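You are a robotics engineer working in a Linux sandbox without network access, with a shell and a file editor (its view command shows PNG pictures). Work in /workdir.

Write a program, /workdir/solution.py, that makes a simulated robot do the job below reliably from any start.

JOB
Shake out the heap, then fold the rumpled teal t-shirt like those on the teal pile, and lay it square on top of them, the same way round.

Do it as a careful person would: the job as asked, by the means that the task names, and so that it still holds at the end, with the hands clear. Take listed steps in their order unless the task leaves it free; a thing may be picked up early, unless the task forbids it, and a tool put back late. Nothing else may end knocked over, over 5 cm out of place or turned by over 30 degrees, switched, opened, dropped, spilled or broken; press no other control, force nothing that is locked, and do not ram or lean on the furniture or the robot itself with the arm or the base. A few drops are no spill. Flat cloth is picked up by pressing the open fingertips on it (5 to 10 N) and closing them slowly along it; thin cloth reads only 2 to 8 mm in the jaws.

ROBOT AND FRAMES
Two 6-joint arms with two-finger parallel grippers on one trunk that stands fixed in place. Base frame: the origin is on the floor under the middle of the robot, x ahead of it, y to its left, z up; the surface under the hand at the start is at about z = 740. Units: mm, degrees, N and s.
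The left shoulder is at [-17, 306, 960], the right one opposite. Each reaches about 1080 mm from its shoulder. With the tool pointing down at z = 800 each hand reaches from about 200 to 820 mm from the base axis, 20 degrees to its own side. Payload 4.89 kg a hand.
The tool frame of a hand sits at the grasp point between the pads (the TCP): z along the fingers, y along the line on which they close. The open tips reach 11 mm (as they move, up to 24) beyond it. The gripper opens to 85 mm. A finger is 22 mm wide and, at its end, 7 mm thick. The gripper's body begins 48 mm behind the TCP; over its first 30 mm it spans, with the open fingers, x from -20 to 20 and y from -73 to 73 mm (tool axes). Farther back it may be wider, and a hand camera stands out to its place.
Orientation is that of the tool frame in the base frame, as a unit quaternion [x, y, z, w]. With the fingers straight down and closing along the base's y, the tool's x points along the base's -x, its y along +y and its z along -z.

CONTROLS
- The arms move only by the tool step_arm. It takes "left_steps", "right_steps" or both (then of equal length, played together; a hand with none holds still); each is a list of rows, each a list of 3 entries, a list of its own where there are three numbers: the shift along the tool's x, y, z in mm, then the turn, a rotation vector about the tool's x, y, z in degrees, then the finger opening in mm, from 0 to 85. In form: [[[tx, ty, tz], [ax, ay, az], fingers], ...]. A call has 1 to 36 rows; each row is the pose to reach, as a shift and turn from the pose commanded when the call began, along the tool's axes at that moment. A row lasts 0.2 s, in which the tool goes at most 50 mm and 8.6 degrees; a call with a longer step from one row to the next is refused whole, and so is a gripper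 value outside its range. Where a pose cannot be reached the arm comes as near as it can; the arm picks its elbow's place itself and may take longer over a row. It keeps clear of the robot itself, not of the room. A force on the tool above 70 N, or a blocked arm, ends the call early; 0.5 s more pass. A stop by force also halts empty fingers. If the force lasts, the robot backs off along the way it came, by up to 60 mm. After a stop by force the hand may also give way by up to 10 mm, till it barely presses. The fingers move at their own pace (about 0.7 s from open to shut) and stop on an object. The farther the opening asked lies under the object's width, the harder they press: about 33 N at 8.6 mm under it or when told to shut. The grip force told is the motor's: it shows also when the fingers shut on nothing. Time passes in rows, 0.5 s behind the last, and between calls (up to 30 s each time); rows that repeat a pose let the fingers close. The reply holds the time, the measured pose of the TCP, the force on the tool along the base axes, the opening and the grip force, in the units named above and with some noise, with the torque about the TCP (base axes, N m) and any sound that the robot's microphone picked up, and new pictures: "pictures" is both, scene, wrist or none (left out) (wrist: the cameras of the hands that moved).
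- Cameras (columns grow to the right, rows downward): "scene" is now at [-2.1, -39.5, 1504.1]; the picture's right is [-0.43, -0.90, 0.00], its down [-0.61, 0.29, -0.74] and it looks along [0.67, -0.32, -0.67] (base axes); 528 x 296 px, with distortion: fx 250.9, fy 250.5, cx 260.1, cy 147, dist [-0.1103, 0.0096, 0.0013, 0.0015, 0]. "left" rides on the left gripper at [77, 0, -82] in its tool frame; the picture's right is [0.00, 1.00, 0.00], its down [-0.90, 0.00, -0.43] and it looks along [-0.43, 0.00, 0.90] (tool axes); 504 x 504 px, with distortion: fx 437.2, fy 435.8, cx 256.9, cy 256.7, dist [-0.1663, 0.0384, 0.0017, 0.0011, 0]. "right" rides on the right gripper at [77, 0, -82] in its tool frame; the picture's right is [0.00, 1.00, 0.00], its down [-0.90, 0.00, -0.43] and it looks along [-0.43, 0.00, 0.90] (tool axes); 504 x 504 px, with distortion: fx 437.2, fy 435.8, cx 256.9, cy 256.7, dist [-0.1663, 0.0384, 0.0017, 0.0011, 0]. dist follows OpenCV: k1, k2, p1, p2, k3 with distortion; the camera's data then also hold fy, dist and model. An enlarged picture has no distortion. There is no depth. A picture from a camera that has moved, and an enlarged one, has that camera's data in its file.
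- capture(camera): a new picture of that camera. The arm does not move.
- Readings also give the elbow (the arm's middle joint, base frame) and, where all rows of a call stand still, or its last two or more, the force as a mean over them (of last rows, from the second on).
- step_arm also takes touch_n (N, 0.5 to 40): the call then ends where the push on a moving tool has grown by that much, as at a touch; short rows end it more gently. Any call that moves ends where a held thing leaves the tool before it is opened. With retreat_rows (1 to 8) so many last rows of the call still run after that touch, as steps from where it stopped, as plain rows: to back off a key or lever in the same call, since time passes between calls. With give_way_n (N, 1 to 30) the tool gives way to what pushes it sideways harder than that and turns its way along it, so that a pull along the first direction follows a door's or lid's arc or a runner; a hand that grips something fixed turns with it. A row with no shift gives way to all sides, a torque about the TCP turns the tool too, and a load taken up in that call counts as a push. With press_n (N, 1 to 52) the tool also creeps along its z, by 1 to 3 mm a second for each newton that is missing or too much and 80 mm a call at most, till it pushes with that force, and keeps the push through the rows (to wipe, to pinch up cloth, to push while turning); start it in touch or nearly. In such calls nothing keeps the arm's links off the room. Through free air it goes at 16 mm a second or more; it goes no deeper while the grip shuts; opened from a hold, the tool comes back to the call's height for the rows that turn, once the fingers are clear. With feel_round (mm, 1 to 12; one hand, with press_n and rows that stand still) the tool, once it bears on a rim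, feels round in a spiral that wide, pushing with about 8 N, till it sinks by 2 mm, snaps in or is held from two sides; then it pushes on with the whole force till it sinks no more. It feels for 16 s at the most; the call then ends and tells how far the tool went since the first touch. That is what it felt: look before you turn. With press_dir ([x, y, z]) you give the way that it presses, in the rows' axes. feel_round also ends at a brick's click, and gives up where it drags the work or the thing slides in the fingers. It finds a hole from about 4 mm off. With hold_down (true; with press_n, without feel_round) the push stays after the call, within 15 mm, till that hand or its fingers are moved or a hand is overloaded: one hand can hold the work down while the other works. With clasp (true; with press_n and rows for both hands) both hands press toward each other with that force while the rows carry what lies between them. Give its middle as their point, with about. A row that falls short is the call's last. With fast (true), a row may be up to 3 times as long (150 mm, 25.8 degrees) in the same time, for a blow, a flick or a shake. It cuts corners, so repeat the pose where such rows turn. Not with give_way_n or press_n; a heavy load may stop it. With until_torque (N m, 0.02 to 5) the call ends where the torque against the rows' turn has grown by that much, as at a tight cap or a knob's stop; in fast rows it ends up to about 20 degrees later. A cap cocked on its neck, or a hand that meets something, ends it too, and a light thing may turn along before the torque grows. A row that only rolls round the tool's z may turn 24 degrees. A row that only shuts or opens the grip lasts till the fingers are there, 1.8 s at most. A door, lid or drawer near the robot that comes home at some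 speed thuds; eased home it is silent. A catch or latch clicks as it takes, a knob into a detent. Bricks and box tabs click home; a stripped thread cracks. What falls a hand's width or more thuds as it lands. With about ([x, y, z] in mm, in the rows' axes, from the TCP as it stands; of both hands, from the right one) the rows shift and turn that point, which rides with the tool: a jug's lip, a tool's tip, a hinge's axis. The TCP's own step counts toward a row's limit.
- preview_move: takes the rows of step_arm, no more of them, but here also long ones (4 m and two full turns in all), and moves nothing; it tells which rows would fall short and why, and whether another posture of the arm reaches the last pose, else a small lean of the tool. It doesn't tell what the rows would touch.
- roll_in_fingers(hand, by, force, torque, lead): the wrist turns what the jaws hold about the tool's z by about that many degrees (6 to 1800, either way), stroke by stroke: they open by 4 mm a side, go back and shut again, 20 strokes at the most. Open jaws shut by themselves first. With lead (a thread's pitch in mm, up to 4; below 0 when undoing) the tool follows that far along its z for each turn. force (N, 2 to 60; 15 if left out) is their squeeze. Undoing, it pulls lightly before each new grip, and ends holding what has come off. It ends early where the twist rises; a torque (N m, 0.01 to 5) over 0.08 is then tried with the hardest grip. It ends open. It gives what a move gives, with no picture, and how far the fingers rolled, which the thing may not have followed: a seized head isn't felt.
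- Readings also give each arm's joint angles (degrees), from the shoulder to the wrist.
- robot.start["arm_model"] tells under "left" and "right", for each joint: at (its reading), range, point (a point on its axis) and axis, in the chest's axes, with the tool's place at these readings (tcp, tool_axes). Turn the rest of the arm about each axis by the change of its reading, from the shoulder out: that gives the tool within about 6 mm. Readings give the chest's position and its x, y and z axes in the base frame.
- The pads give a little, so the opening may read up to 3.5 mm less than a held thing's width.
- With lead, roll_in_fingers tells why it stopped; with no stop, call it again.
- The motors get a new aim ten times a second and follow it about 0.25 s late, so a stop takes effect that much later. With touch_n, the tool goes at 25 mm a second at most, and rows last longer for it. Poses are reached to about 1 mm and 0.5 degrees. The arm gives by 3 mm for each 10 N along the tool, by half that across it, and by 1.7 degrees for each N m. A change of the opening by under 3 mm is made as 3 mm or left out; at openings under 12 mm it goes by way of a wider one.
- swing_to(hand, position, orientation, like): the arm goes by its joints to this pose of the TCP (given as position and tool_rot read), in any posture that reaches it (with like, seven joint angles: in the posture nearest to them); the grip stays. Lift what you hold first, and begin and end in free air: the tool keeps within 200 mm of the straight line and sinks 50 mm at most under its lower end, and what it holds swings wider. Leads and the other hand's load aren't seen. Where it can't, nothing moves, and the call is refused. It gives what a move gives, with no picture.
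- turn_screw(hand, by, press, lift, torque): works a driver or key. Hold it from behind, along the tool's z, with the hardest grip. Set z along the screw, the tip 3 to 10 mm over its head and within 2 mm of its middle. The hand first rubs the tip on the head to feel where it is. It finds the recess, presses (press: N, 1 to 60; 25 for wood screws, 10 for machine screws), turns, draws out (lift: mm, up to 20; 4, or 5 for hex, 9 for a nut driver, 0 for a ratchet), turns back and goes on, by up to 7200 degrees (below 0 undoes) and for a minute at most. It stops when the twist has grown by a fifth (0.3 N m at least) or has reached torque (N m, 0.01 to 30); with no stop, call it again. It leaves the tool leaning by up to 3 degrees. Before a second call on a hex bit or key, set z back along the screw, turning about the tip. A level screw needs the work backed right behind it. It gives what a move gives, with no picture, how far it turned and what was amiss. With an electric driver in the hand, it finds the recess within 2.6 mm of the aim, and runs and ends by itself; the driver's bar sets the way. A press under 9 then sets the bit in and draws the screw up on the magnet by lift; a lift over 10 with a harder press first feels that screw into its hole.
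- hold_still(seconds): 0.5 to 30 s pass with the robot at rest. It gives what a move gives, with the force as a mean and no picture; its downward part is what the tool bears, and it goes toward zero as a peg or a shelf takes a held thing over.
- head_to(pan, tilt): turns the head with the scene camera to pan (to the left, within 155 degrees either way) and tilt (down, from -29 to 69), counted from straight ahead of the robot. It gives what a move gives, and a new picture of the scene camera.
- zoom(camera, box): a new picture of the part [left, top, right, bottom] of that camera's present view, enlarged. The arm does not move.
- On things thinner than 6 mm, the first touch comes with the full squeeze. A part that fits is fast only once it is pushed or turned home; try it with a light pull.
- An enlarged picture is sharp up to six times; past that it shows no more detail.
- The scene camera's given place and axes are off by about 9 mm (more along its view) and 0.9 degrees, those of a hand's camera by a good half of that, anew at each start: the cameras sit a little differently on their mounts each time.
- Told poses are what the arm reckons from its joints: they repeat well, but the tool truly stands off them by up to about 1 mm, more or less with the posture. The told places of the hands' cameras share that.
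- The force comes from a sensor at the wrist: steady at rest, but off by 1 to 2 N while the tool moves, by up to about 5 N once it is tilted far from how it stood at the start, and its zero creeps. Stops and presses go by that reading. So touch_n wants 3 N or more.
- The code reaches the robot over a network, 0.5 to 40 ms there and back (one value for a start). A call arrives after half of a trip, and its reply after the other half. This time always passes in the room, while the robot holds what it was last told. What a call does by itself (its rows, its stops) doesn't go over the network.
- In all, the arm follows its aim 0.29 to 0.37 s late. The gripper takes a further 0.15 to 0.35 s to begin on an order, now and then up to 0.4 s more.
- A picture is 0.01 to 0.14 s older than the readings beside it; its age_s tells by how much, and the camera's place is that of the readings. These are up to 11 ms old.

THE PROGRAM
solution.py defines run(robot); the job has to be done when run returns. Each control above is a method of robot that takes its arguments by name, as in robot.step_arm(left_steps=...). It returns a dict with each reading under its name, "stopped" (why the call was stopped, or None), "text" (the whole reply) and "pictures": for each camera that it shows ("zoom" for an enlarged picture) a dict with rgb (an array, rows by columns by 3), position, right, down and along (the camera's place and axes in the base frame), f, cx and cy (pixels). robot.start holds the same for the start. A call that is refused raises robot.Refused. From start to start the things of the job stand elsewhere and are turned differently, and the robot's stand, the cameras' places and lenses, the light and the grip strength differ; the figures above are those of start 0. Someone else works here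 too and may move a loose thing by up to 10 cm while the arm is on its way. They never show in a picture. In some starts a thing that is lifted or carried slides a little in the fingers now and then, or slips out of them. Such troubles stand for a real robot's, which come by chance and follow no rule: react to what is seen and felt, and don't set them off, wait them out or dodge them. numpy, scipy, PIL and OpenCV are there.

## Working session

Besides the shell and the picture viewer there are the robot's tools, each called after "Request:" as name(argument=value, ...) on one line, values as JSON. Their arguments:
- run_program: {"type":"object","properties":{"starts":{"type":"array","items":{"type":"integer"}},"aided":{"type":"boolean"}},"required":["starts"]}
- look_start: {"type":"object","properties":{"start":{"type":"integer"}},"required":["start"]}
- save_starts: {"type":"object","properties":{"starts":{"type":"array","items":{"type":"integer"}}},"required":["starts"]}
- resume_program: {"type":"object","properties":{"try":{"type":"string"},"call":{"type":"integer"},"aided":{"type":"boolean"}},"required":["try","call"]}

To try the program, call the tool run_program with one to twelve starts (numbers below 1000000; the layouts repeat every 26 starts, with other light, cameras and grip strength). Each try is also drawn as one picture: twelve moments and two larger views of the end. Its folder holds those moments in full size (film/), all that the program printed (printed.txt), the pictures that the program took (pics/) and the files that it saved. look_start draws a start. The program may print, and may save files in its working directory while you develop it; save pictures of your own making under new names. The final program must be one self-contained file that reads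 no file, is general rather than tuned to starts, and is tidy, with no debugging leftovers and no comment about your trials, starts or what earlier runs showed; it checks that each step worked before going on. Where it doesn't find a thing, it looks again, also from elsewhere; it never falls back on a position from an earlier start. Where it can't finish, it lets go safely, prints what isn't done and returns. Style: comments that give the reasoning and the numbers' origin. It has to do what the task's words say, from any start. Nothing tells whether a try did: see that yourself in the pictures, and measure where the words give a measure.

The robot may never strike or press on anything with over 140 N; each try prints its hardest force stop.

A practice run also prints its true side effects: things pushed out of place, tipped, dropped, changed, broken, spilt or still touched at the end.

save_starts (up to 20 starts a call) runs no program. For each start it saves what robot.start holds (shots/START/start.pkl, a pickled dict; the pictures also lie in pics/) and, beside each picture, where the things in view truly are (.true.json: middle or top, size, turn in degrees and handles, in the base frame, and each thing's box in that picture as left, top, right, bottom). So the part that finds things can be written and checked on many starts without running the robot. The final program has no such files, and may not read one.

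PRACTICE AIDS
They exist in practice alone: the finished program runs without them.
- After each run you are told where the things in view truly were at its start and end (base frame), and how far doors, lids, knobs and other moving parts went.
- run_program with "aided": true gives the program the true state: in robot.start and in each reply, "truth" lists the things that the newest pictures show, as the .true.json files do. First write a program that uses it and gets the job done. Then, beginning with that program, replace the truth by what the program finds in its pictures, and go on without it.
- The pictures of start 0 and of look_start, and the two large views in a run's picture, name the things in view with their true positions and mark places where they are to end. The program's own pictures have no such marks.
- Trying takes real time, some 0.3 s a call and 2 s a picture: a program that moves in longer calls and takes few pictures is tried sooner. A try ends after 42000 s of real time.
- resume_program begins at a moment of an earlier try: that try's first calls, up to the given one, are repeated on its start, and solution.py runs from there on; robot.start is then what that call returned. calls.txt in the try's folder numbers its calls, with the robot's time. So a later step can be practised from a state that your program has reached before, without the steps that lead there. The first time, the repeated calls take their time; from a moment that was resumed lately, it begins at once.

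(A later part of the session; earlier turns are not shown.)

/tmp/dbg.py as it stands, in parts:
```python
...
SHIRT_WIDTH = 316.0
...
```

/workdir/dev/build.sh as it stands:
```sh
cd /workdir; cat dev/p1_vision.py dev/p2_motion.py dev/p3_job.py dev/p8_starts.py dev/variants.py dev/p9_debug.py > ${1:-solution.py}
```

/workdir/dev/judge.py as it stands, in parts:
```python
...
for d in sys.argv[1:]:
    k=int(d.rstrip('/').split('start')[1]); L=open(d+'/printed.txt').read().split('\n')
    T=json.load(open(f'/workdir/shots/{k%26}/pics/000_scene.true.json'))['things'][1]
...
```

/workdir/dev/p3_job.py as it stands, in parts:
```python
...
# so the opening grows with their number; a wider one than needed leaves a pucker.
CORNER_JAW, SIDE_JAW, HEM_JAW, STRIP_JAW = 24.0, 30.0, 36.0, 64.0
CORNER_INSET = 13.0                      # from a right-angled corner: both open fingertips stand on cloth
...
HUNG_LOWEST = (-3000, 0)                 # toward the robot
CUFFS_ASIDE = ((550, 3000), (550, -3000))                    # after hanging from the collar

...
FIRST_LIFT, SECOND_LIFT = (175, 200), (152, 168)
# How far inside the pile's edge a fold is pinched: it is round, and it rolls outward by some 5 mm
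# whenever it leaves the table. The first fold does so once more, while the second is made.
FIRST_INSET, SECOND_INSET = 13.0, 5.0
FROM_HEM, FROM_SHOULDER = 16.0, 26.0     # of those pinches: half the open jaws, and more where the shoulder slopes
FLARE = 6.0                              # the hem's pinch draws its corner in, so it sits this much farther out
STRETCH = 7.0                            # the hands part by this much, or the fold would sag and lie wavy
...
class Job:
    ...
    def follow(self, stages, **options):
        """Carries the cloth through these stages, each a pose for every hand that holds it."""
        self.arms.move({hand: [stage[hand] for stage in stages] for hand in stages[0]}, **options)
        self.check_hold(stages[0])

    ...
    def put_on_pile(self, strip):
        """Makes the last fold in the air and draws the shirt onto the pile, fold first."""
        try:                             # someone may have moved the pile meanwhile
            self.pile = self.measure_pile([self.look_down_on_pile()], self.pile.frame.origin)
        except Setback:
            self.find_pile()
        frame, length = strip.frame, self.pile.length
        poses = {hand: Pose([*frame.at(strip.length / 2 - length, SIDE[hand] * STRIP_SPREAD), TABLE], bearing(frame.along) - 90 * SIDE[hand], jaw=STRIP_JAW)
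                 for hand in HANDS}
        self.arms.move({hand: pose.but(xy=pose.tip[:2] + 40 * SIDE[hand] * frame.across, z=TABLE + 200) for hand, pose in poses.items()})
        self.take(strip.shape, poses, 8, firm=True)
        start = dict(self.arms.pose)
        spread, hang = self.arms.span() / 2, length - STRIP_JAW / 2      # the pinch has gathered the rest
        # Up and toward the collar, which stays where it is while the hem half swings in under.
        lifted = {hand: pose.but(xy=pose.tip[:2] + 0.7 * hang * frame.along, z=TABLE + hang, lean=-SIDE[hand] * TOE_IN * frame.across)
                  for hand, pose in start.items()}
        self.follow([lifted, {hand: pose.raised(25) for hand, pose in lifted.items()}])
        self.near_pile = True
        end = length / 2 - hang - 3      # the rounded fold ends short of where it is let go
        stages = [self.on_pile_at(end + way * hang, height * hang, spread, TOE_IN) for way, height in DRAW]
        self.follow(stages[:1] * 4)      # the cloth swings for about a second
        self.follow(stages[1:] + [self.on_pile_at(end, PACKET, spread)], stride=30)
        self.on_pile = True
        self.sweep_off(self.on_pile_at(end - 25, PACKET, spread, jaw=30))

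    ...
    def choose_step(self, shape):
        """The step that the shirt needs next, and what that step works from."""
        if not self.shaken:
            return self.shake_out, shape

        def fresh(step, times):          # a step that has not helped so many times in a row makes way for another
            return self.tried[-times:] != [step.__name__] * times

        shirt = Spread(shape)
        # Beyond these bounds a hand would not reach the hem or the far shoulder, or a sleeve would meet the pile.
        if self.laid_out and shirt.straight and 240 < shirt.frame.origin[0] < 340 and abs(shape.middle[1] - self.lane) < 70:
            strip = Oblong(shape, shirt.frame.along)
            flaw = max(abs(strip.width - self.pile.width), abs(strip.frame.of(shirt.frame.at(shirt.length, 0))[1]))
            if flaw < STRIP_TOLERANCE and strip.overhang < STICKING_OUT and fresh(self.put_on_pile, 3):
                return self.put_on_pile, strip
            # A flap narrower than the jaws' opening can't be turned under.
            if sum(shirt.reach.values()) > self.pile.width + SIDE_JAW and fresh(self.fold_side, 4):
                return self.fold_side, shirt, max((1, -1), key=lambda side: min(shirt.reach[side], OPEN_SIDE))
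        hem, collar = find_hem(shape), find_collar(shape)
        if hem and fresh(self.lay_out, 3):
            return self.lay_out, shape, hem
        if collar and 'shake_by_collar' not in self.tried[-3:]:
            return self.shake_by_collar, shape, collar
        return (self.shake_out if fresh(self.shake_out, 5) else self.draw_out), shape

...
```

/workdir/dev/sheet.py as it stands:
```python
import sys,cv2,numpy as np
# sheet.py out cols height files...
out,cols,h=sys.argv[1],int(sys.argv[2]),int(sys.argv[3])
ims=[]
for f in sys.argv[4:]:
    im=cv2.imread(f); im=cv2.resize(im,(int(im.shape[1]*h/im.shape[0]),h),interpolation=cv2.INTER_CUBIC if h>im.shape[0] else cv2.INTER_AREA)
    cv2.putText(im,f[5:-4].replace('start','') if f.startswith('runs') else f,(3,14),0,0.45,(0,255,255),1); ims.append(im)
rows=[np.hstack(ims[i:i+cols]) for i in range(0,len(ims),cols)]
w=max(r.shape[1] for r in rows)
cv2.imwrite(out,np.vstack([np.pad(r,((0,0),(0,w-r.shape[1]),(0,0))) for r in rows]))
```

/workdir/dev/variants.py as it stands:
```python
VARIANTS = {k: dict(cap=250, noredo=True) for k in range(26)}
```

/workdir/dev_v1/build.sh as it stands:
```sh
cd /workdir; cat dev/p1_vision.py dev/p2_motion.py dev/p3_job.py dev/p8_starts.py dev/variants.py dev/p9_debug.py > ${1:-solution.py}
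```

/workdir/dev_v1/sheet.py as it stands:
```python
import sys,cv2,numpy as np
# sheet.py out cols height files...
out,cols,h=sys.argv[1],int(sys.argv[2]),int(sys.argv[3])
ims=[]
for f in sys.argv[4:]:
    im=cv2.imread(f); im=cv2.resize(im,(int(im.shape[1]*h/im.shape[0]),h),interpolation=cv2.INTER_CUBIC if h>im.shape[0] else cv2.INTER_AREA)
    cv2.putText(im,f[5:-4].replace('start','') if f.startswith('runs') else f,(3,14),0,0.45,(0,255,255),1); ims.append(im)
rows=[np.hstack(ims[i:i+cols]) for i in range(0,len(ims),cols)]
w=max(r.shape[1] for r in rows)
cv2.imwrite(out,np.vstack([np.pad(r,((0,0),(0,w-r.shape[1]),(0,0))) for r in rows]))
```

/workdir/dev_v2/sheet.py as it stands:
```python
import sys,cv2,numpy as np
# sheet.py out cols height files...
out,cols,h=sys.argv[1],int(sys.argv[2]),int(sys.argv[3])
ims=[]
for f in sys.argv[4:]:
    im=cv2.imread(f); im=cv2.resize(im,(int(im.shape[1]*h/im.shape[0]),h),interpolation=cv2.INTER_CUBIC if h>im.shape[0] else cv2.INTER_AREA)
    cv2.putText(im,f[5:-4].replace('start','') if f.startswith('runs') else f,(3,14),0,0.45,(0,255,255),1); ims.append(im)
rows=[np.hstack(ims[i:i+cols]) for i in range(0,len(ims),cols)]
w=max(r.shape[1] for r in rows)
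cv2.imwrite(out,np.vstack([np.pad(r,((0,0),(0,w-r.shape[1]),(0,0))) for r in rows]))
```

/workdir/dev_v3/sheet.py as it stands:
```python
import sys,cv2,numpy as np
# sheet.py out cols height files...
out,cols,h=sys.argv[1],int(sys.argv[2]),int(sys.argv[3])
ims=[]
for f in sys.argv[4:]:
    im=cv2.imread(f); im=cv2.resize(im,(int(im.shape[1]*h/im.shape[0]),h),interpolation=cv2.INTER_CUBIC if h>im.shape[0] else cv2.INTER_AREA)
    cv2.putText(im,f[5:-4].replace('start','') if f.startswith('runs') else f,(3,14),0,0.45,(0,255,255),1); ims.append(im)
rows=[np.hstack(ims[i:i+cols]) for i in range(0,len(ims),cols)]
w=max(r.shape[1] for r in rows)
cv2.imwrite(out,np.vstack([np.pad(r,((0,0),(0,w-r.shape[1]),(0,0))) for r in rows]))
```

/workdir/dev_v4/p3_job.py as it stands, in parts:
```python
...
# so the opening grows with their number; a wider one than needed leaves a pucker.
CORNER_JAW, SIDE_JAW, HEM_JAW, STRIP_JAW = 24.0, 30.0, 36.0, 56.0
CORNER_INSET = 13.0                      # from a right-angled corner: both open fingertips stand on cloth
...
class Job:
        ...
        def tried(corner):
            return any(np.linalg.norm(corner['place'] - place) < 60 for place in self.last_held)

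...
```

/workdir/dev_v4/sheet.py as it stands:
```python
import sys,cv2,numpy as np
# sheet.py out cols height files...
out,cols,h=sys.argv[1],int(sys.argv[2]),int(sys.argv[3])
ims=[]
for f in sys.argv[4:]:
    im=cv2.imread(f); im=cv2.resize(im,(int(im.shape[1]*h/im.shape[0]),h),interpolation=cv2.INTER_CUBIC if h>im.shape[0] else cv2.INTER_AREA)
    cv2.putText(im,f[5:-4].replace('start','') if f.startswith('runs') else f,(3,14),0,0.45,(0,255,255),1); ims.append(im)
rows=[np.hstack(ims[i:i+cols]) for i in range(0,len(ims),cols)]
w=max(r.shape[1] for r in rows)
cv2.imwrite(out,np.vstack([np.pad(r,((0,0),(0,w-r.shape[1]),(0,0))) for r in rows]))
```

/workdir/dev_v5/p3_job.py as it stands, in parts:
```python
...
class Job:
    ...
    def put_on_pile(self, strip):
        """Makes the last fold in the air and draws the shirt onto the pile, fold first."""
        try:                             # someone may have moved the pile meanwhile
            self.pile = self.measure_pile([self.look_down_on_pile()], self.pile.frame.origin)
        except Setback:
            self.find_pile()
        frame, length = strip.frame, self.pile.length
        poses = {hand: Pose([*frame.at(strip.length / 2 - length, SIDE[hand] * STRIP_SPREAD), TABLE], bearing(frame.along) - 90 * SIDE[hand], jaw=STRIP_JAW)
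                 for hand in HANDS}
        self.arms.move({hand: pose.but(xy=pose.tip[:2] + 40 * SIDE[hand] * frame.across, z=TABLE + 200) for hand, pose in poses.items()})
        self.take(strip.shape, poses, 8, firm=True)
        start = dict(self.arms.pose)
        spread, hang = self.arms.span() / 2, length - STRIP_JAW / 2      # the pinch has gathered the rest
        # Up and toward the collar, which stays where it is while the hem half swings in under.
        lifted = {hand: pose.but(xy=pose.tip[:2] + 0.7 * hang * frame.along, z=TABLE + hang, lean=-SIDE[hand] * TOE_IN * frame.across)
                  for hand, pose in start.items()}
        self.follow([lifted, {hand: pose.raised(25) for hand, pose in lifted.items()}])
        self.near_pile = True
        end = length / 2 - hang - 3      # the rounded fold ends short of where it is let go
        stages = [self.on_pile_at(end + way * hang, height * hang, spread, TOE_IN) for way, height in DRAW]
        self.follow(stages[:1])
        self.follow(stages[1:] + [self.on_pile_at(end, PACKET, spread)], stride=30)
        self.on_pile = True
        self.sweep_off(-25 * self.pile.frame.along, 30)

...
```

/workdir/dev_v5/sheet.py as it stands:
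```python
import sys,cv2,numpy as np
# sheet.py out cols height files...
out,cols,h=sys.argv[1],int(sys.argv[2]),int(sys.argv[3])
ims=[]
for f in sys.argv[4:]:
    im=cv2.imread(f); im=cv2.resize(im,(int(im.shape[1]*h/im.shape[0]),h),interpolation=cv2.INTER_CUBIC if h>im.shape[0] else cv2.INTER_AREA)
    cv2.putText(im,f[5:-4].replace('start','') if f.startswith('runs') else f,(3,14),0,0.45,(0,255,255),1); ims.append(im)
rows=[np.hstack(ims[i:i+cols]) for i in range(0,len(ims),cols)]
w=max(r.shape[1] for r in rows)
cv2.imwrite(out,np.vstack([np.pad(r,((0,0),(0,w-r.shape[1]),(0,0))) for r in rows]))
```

View /workdir/view/b.png

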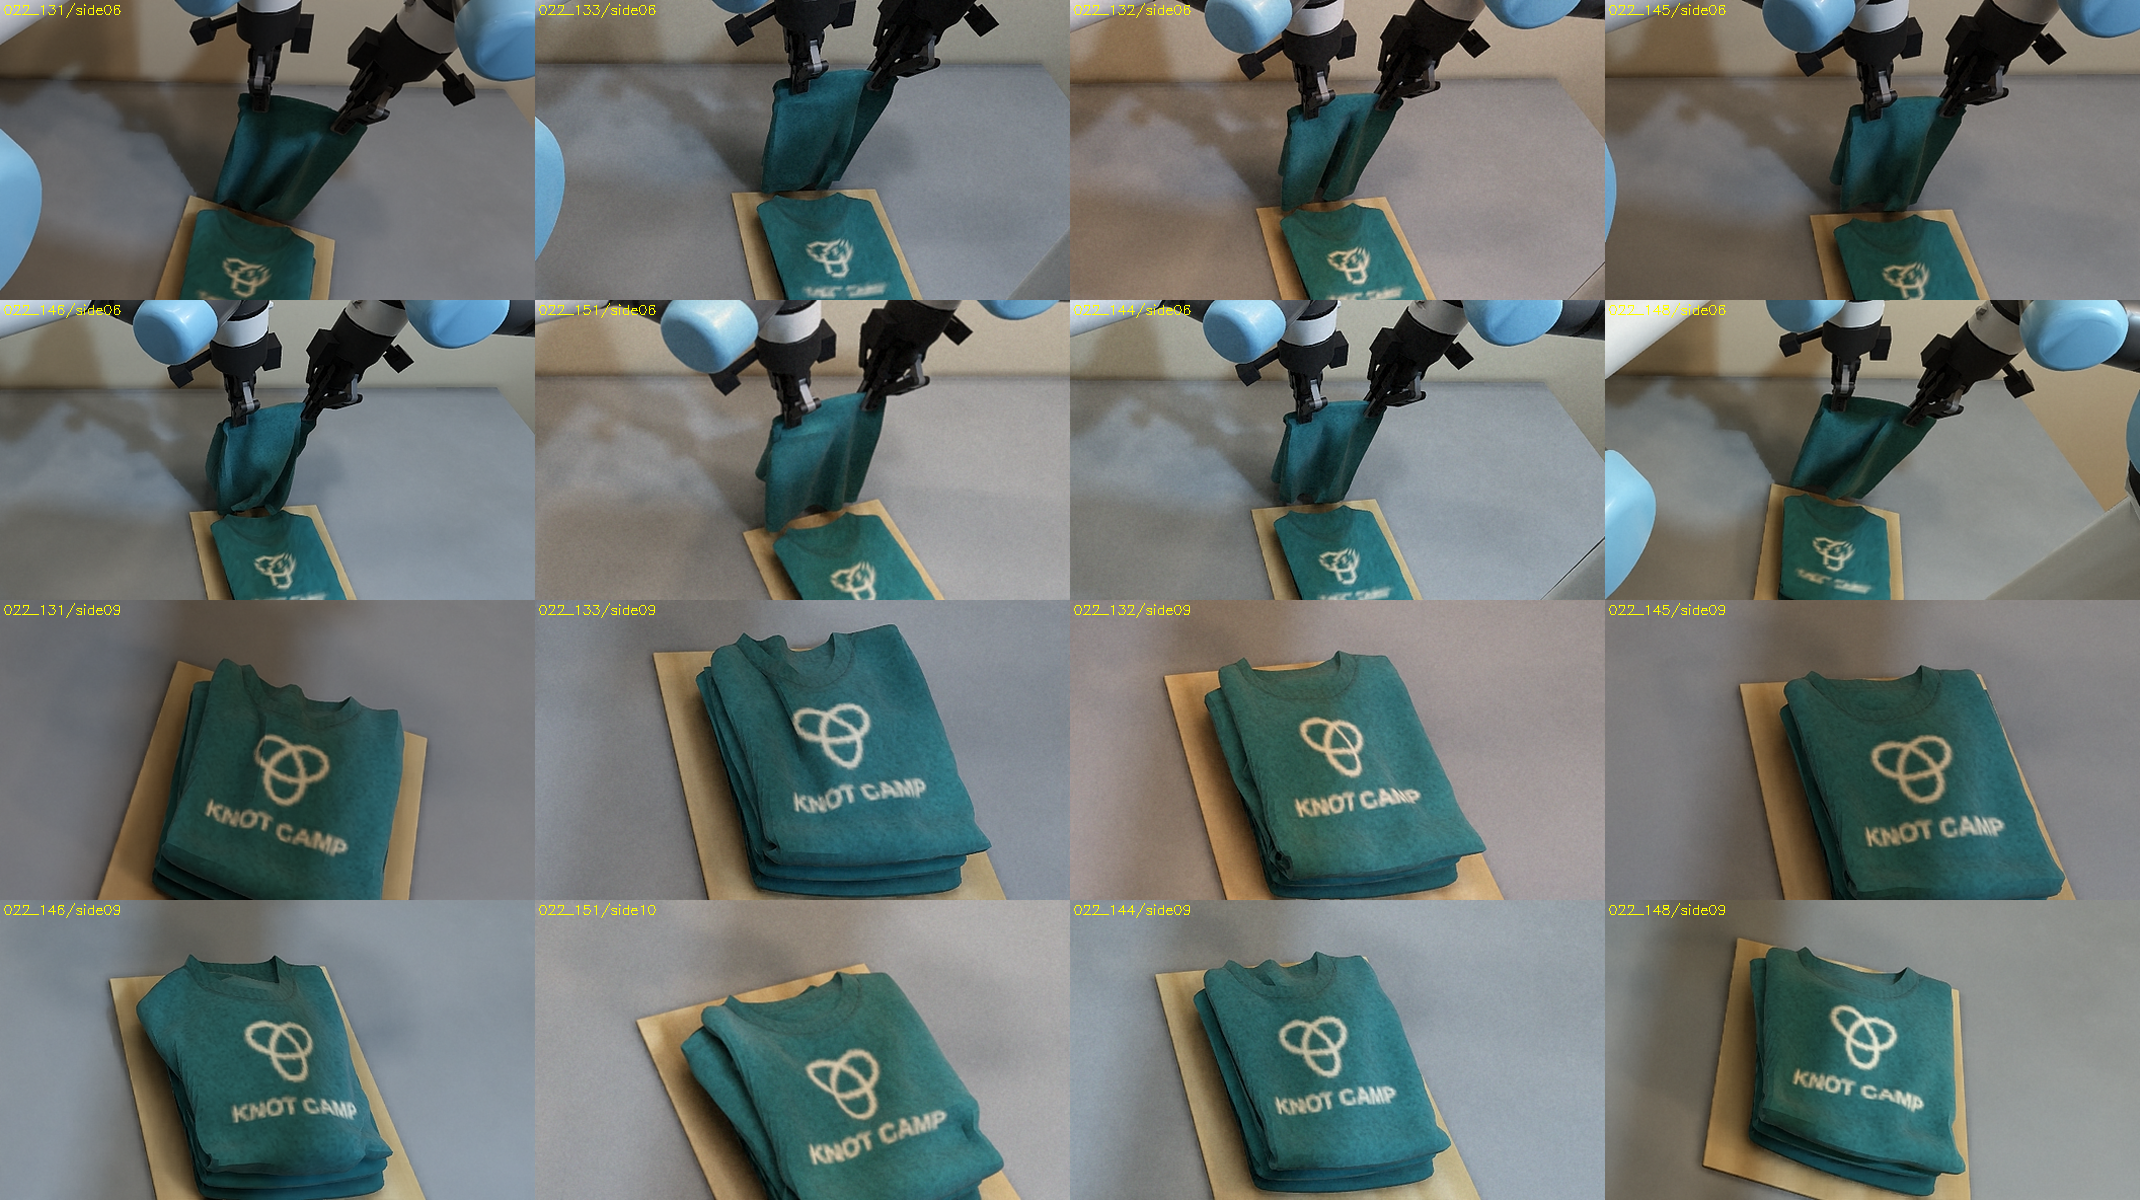

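View /workdir/view/a.png

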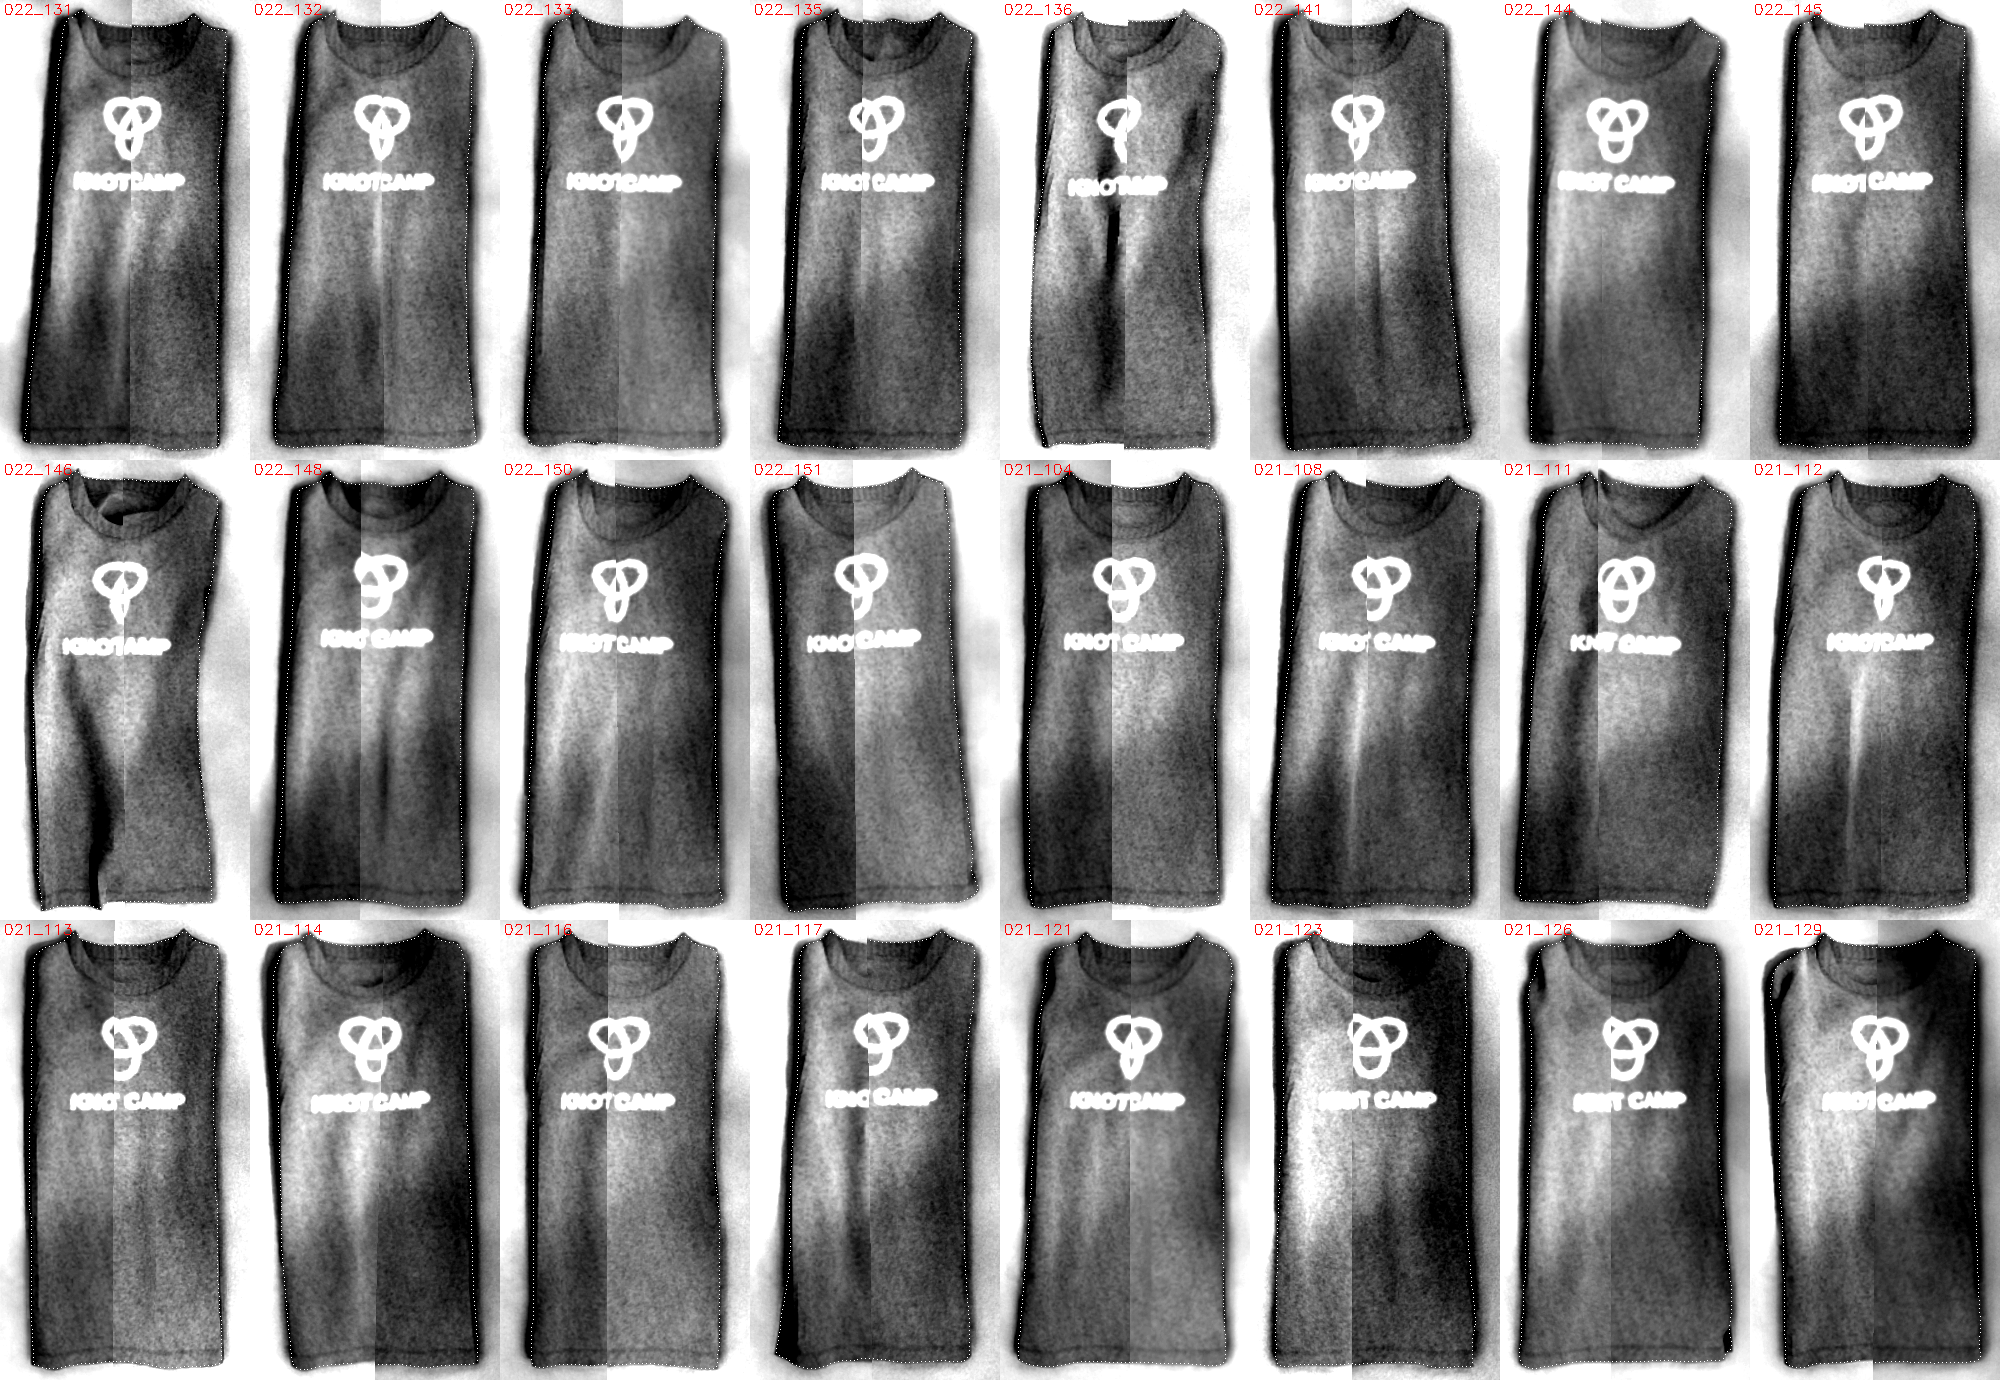

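```bash
cd /workdir && cat > dev/stacks.py <<'EOF'
import sys,re,cv2,numpy as np
ims=[]
for d in sys.argv[3:]:
    try: m=re.search(r'\[stack (\d+)\]',open(d+'/printed.txt').read())
    except: continue
    if not m: continue
    im=cv2.imread(d+'/top%02d.png'%int(m.group(1)))
    if im is None: continue
    g=cv2.cvtColor(im,cv2.COLOR_BGR2GRAY).astype(float); mm=np.median(g[100:-100,100:-100])
    g=np.clip((g/mm-1)*300+128,0,255).astype(np.uint8); g=cv2.cvtColor(g[25:-25,20:-20],cv2.COLOR_GRAY2BGR)
    n=int(sys.argv[2]); w=min(2000//n,330)
    g=cv2.resize(g,(w,int(w*290/260)),interpolation=cv2.INTER_AREA)
    cv2.putText(g,d.split('/')[-1].replace('start',''),(3,14),0,0.5,(0,0,255),1); ims.append(g)
rows=[np.hstack(ims[i:i+n]) for i in range(0,len(ims),n)]
w=max(r.shape[1] for r in rows)
cv2.imwrite(sys.argv[1],np.vstack([np.pad(r,((0,0),(0,w-r.shape[1]),(0,0))) for r in rows])); print(len(ims))
EOF
python3 dev/stacks.py view/a.png 10 runs/01[3-9]_* runs/02[12]_*
```

```text
49
```

View /workdir/view/a.png

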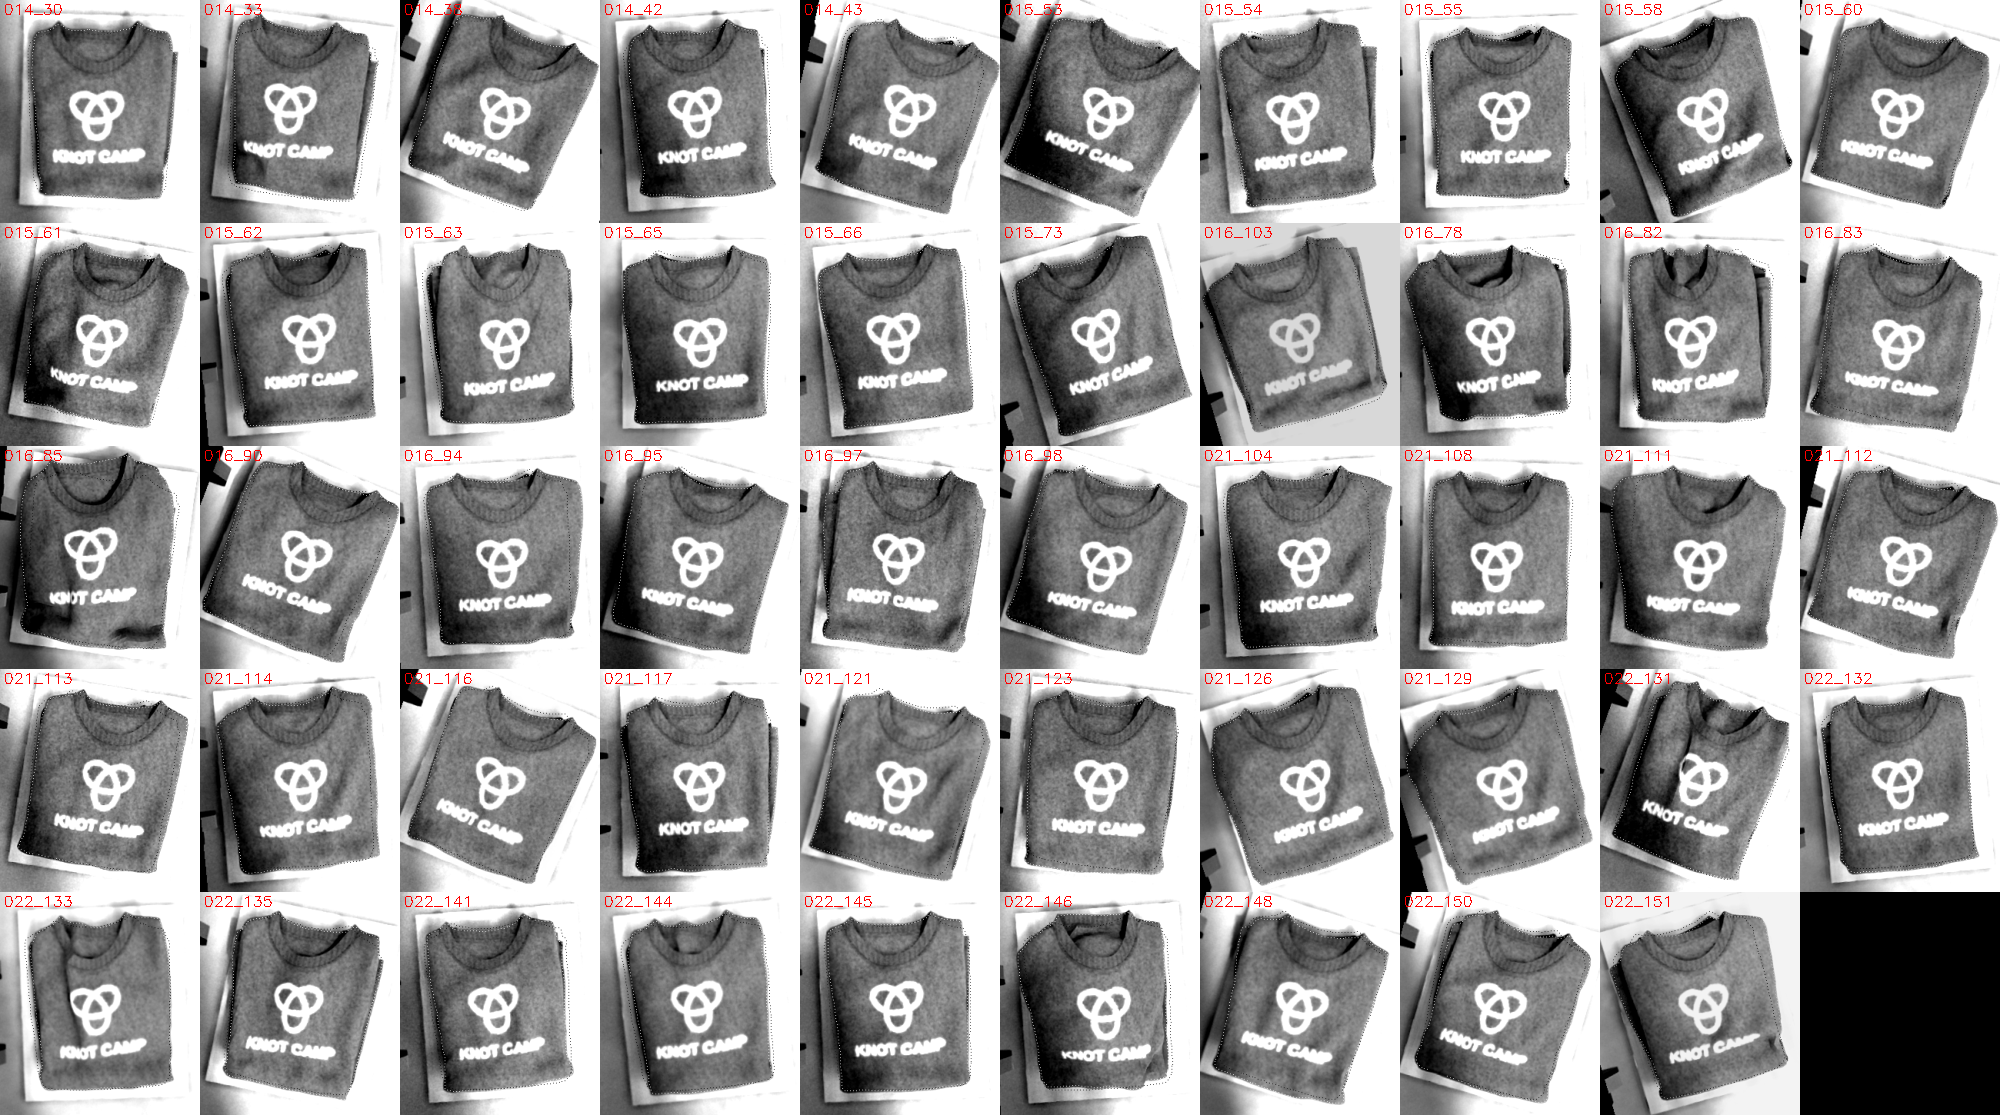

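```bash
cd /workdir && for k in 104 111 129; do echo == $k; grep -v '^ *$' runs/021_start$k/printed.txt | sed '/solution.py/,$d' | sed -n '/^inspect/,$p' | grep -vE '^    truth|shift|piles|^\[survey|^pile' | cut -c1-150; done; python3 dev/sheet.py view/b.png 5 330 $(for k in 104 111 129; do ls runs/021_start$k/top*.png | sed -n '7,20p'; done); grep -l 'shake_by_collar' runs/*/printed.txt
```

```text
== 104
inspect the shirt lies off the edges of the pile
Again, since the shirt lies off the edges of the pile.
>> take_off_pile t 166.2
[pinched] real 4046 t 174 L z820.6 F6.3 o6.7 g18 R z820.2 F5.7 o4.5 g23
    spread False 211.8 [399.6 150.5] -1.6 L [43. 56. 72.  0.  0.  0.] R [142. 161. 150.   0.   0.   0.] hem False
>> shake_out t 183.5
[pinched] real 4533 t 197 L z768.6 F1.9 o1.3 g17 R z770.9 F6.1 o3.2 g23
>> shake_and_lay t 202.9
    spread False 305.2 [607.8 -43.7] 47.5 L [ 92. 126.  58.  64.  57.   0.] R [138. 169.  89.  40.  -4.   0.] hem False
>> shake_out t 214.2
[pinched] real 5093 t 228 L z765.8 F6.0 o3.2 g23 R z768.7 F1.6 o3.8 g23
>> shake_and_lay t 233.9
    spread False 282.8 [625.3   5. ] 38.7 L [71. 62. 78. 75.  0.  0.] R [197. 192.  60. -18.   0.   0.] hem False
>> shake_out t 244.5
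[pinched] real 5512 t 254 L z765.1 F7.3 o3.8 g23 R z766.6 F6.3 o2.9 g23
Traceback (most recent call last):
== 111
inspect the shirt lies off the edges of the pile
Again, since the shirt lies off the edges of the pile.
>> take_off_pile t 165.1
[pinched] real 3835 t 174 L z821.2 F5.2 o4.5 g29 R z818.2 F8.1 o3.1 g29
    spread False 200.6 [402.7 115.1] 2.0 L [ 82. 107.  52.   0.   0.   0.] R [121. 131.  63.   0.   0.   0.] hem False
>> shake_by_collar t 184.1
[pinched] real 4322 t 197 L z773.2 F2.8 o2.8 g20 R z769.2 F0.6 o2.1 g29
>> shake_and_lay t 199.5
    spread True 419.7 [316.9 148.6] -7.6 L [ 33.  68.  93. 103. 124. 135.] R [132. 138. 136. 155. 145. 125.] hem False
>> shake_out t 211.0
[pinched] real 4643 t 218 L z766.4 F5.0 o3.1 g29 R z765.8 F6.6 o2.1 g28
>> shake_and_lay t 224.0
    spread False 350.6 [659.6 245.9] -57.3 L [161. 109.  59.  23.  -7. -25.] R [ 79. 169. 140. 113.  88.  64.] hem False
>> shake_out t 234.5
[pinched] real 5011 t 244 L z767.4 F6.8 o2.4 g28 R z766.1 F6.5 o2.1 g29
>> shake_and_lay t 250.9
    spread False 336.9 [498.6  93.7] -17.4 L [160. 156. 159. 148.  31.   0.] R [155. 118.  94.  78.  60.   0.] hem False
Traceback (most recent call last):
== 129
inspect the shirt is not the size of the others
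Again, since the shirt is not the size of the others.
>> take_off_pile t 157.6
[pinched] real 3814 t 170 L z820.4 F6.2 o7.2 g5 R z822.2 F5.7 o3.1 g10
    spread False 211.0 [406.4  95.9] -3.9 L [102. 148. 132.   0.   0.   0.] R [79. 98. 82.  0.  0.  0.] hem False
>> shake_out t 179.5
[pinched] real 4781 t 210 L z769.2 F1.3 o1.9 g27 R z768.2 F6.7 o2.9 g36
>> shake_and_lay t 214.4
    spread True 412.9 [438.6  85.3] 2.9 L [138. 158. 156. 218. 199. 156.] R [143. 125. 124. 197. 169. 133.] hem False
>> shake_by_collar t 226.4
Setback: the shirt lies out of reach.
>> put_down t 226.4 True
>> find_shirt t 231.5
    spread True 412.8 [438.7  85. ] 2.9 L [139. 158. 156. 218. 200. 156.] R [143. 125. 123. 197. 169. 132.] hem False
>> shake_out t 237.8
[pinched] real 5140 t 246 L z766.8 F5.5 o2.4 g36 R z766.8 F7.1 o1.7 g36
>> shake_and_lay t 251.6
    not spread; hem True area 92994.3
Traceback (most recent call last):
runs/014_start49/printed.txt
runs/015_start77/printed.txt
runs/016_start82/printed.txt
runs/016_start83/printed.txt
runs/016_start85/printed.txt
runs/016_start93/printed.txt
runs/016_start95/printed.txt
runs/016_start96/printed.txt
runs/016_start98/printed.txt
runs/021_start111/printed.txt
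runs/021_start129/printed.txt
runs/022_start136/printed.txt
```

View /workdir/view/b.png

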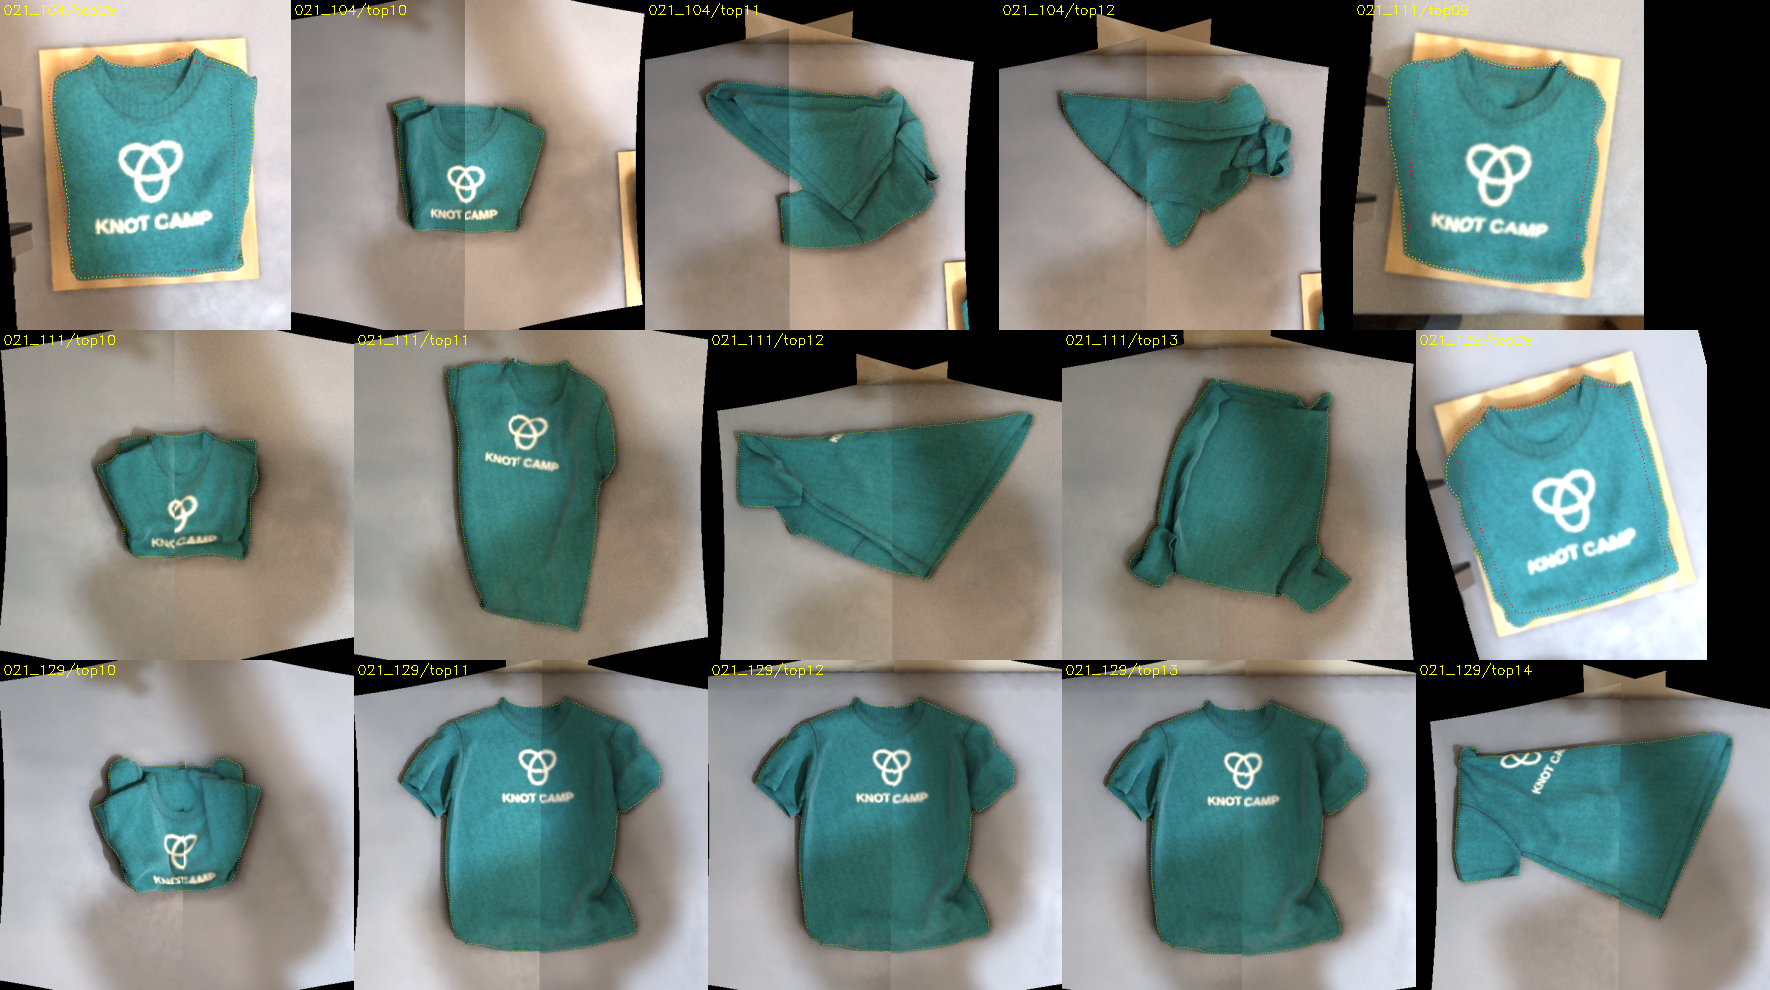

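```bash
cd /workdir && cp -r dev dev_v7 && python3 - <<'EOF'
p='dev/p3_job.py'; s=open(p).read()
def rep(a,b):
    global s
    assert s.count(a)==1,(a,s.count(a)); s=s.replace(a,b)
rep("24.0, 30.0, 36.0, 64.0","24.0, 30.0, 36.0, 56.0")
rep("""# How far inside the pile's edge a fold is pinched: it is round, and it rolls outward by some 5 mm
# whenever it leaves the table. The first fold does so once more, while the second is made.
FIRST_INSET, SECOND_INSET = 13.0, 5.0""","""# How far inside the pile's edge a fold is pinched: it is round, and it rolls outward by some 5 mm
# whenever it leaves the table. The first fold does so once more, while the second is made.
# Much more would not do: at a width of 158 mm the two flaps would meet and bunch up.
FIRST_INSET, SECOND_INSET = 9.5, 3.0""")
rep("FLARE = 6.0 ","FLARE = 4.0 ")
rep("        self.follow(stages[:1] * 4)      # the cloth swings for about a second\n","        self.follow(stages[:1])\n")
rep("""        if collar and 'shake_by_collar' not in self.tried[-3:]:
""","""        if shirt.straight and min(shirt.reach.values()) > SHIRT_WIDTH / 2 + 15:      # both sleeves show
            self.aims = CUFFS_ASIDE
        elif collar and 'shake_by_collar' not in self.tried[-3:]:
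""")
rep("CUFFS_ASIDE = ((550, 3000), (550, -3000))                    # after hanging from the collar","CUFFS_ASIDE = ((550, 3000), (550, -3000))                    # when the collar points away")
open(p,'w').write(s)
EOF
echo "VARIANTS = {k: dict(cap=560, redo=True) for k in range(26)}" > dev/variants.py
sh dev/build.sh /tmp/dbg.py && for k in 0 7 25; do python3 dev/mock.py /tmp/dbg.py $k 2>&1 | grep -E 'MOCK|RESULT|Trace|Error' | head -5; done; sh dev/build.sh; cat dev/decide.py; sh dev/final.sh /tmp/fin.py
```

```text
RESULT None
RESULT None
RESULT None
import sys,glob,pickle,types
exec(open('/tmp/fin.py').read())
np.set_printoptions(precision=0,suppress=True)
draw='-d' in sys.argv
for d in [a for a in sys.argv[1:] if a!='-d']:
    job=Job.__new__(Job); job.shaken=job.laid_out=True; job.aims=None; job.missed=[]; job.lane=110; job.tried=[]; job.pile=types.SimpleNamespace(width=183)
    out=[]; prev=None
    for f in sorted(glob.glob(d+'/shape*.pkl')):
        x=pickle.load(open(f,'rb')); sh=Shape(*x[:3],np.zeros(len(x[0]),bool))
        if sh.middle[1]<-150 or sh.area==prev: continue
        prev=sh.area
        o=sh.outline; top=o[o[:,0]>770]; job.last_held=[top[np.argmin(top[:,1])],top[np.argmax(top[:,1])]] if len(top)>100 else []
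        st,*a=job.choose_step(sh); name=st.__name__
        if name=='fold_side': name='fold%+d'%a[1]
        if name=='put_on_pile': name='put(%.0f)'%a[0].width
        out.append(f[-6:-4]+':'+name)
        if draw and name in('shake_out','lay_out','shake_by_collar'):
            im=cv2.imread(f.replace('shape','top').replace('.pkl','.png')); c=(o.min(0)+o.max(0))/2
            px=lambda p:(int(c[1]+290-p[1]),int(c[0]+270-p[0]))
            pts=[]
            if name=='shake_out': cs=job.choose_corners(sh); pts=[q['place'] for q in cs.values()] if cs else []
            if name=='lay_out': pts=[q['place'] for q in a[1]]
            if name=='shake_by_collar': pts=[a[1].at(-24,w) for w in (57,-57)]
            for q,col in zip(pts,((0,0,255),(255,0,255))): cv2.circle(im,px(q),12,col,3)
            cv2.putText(im,name,(10,520),0,1.2,(0,255,255),2); cv2.imwrite('/tmp/dec/%s_%s.png'%(d[-2:],f[-6:-4]),im)
    print(d[5:],' '.join(out))
```

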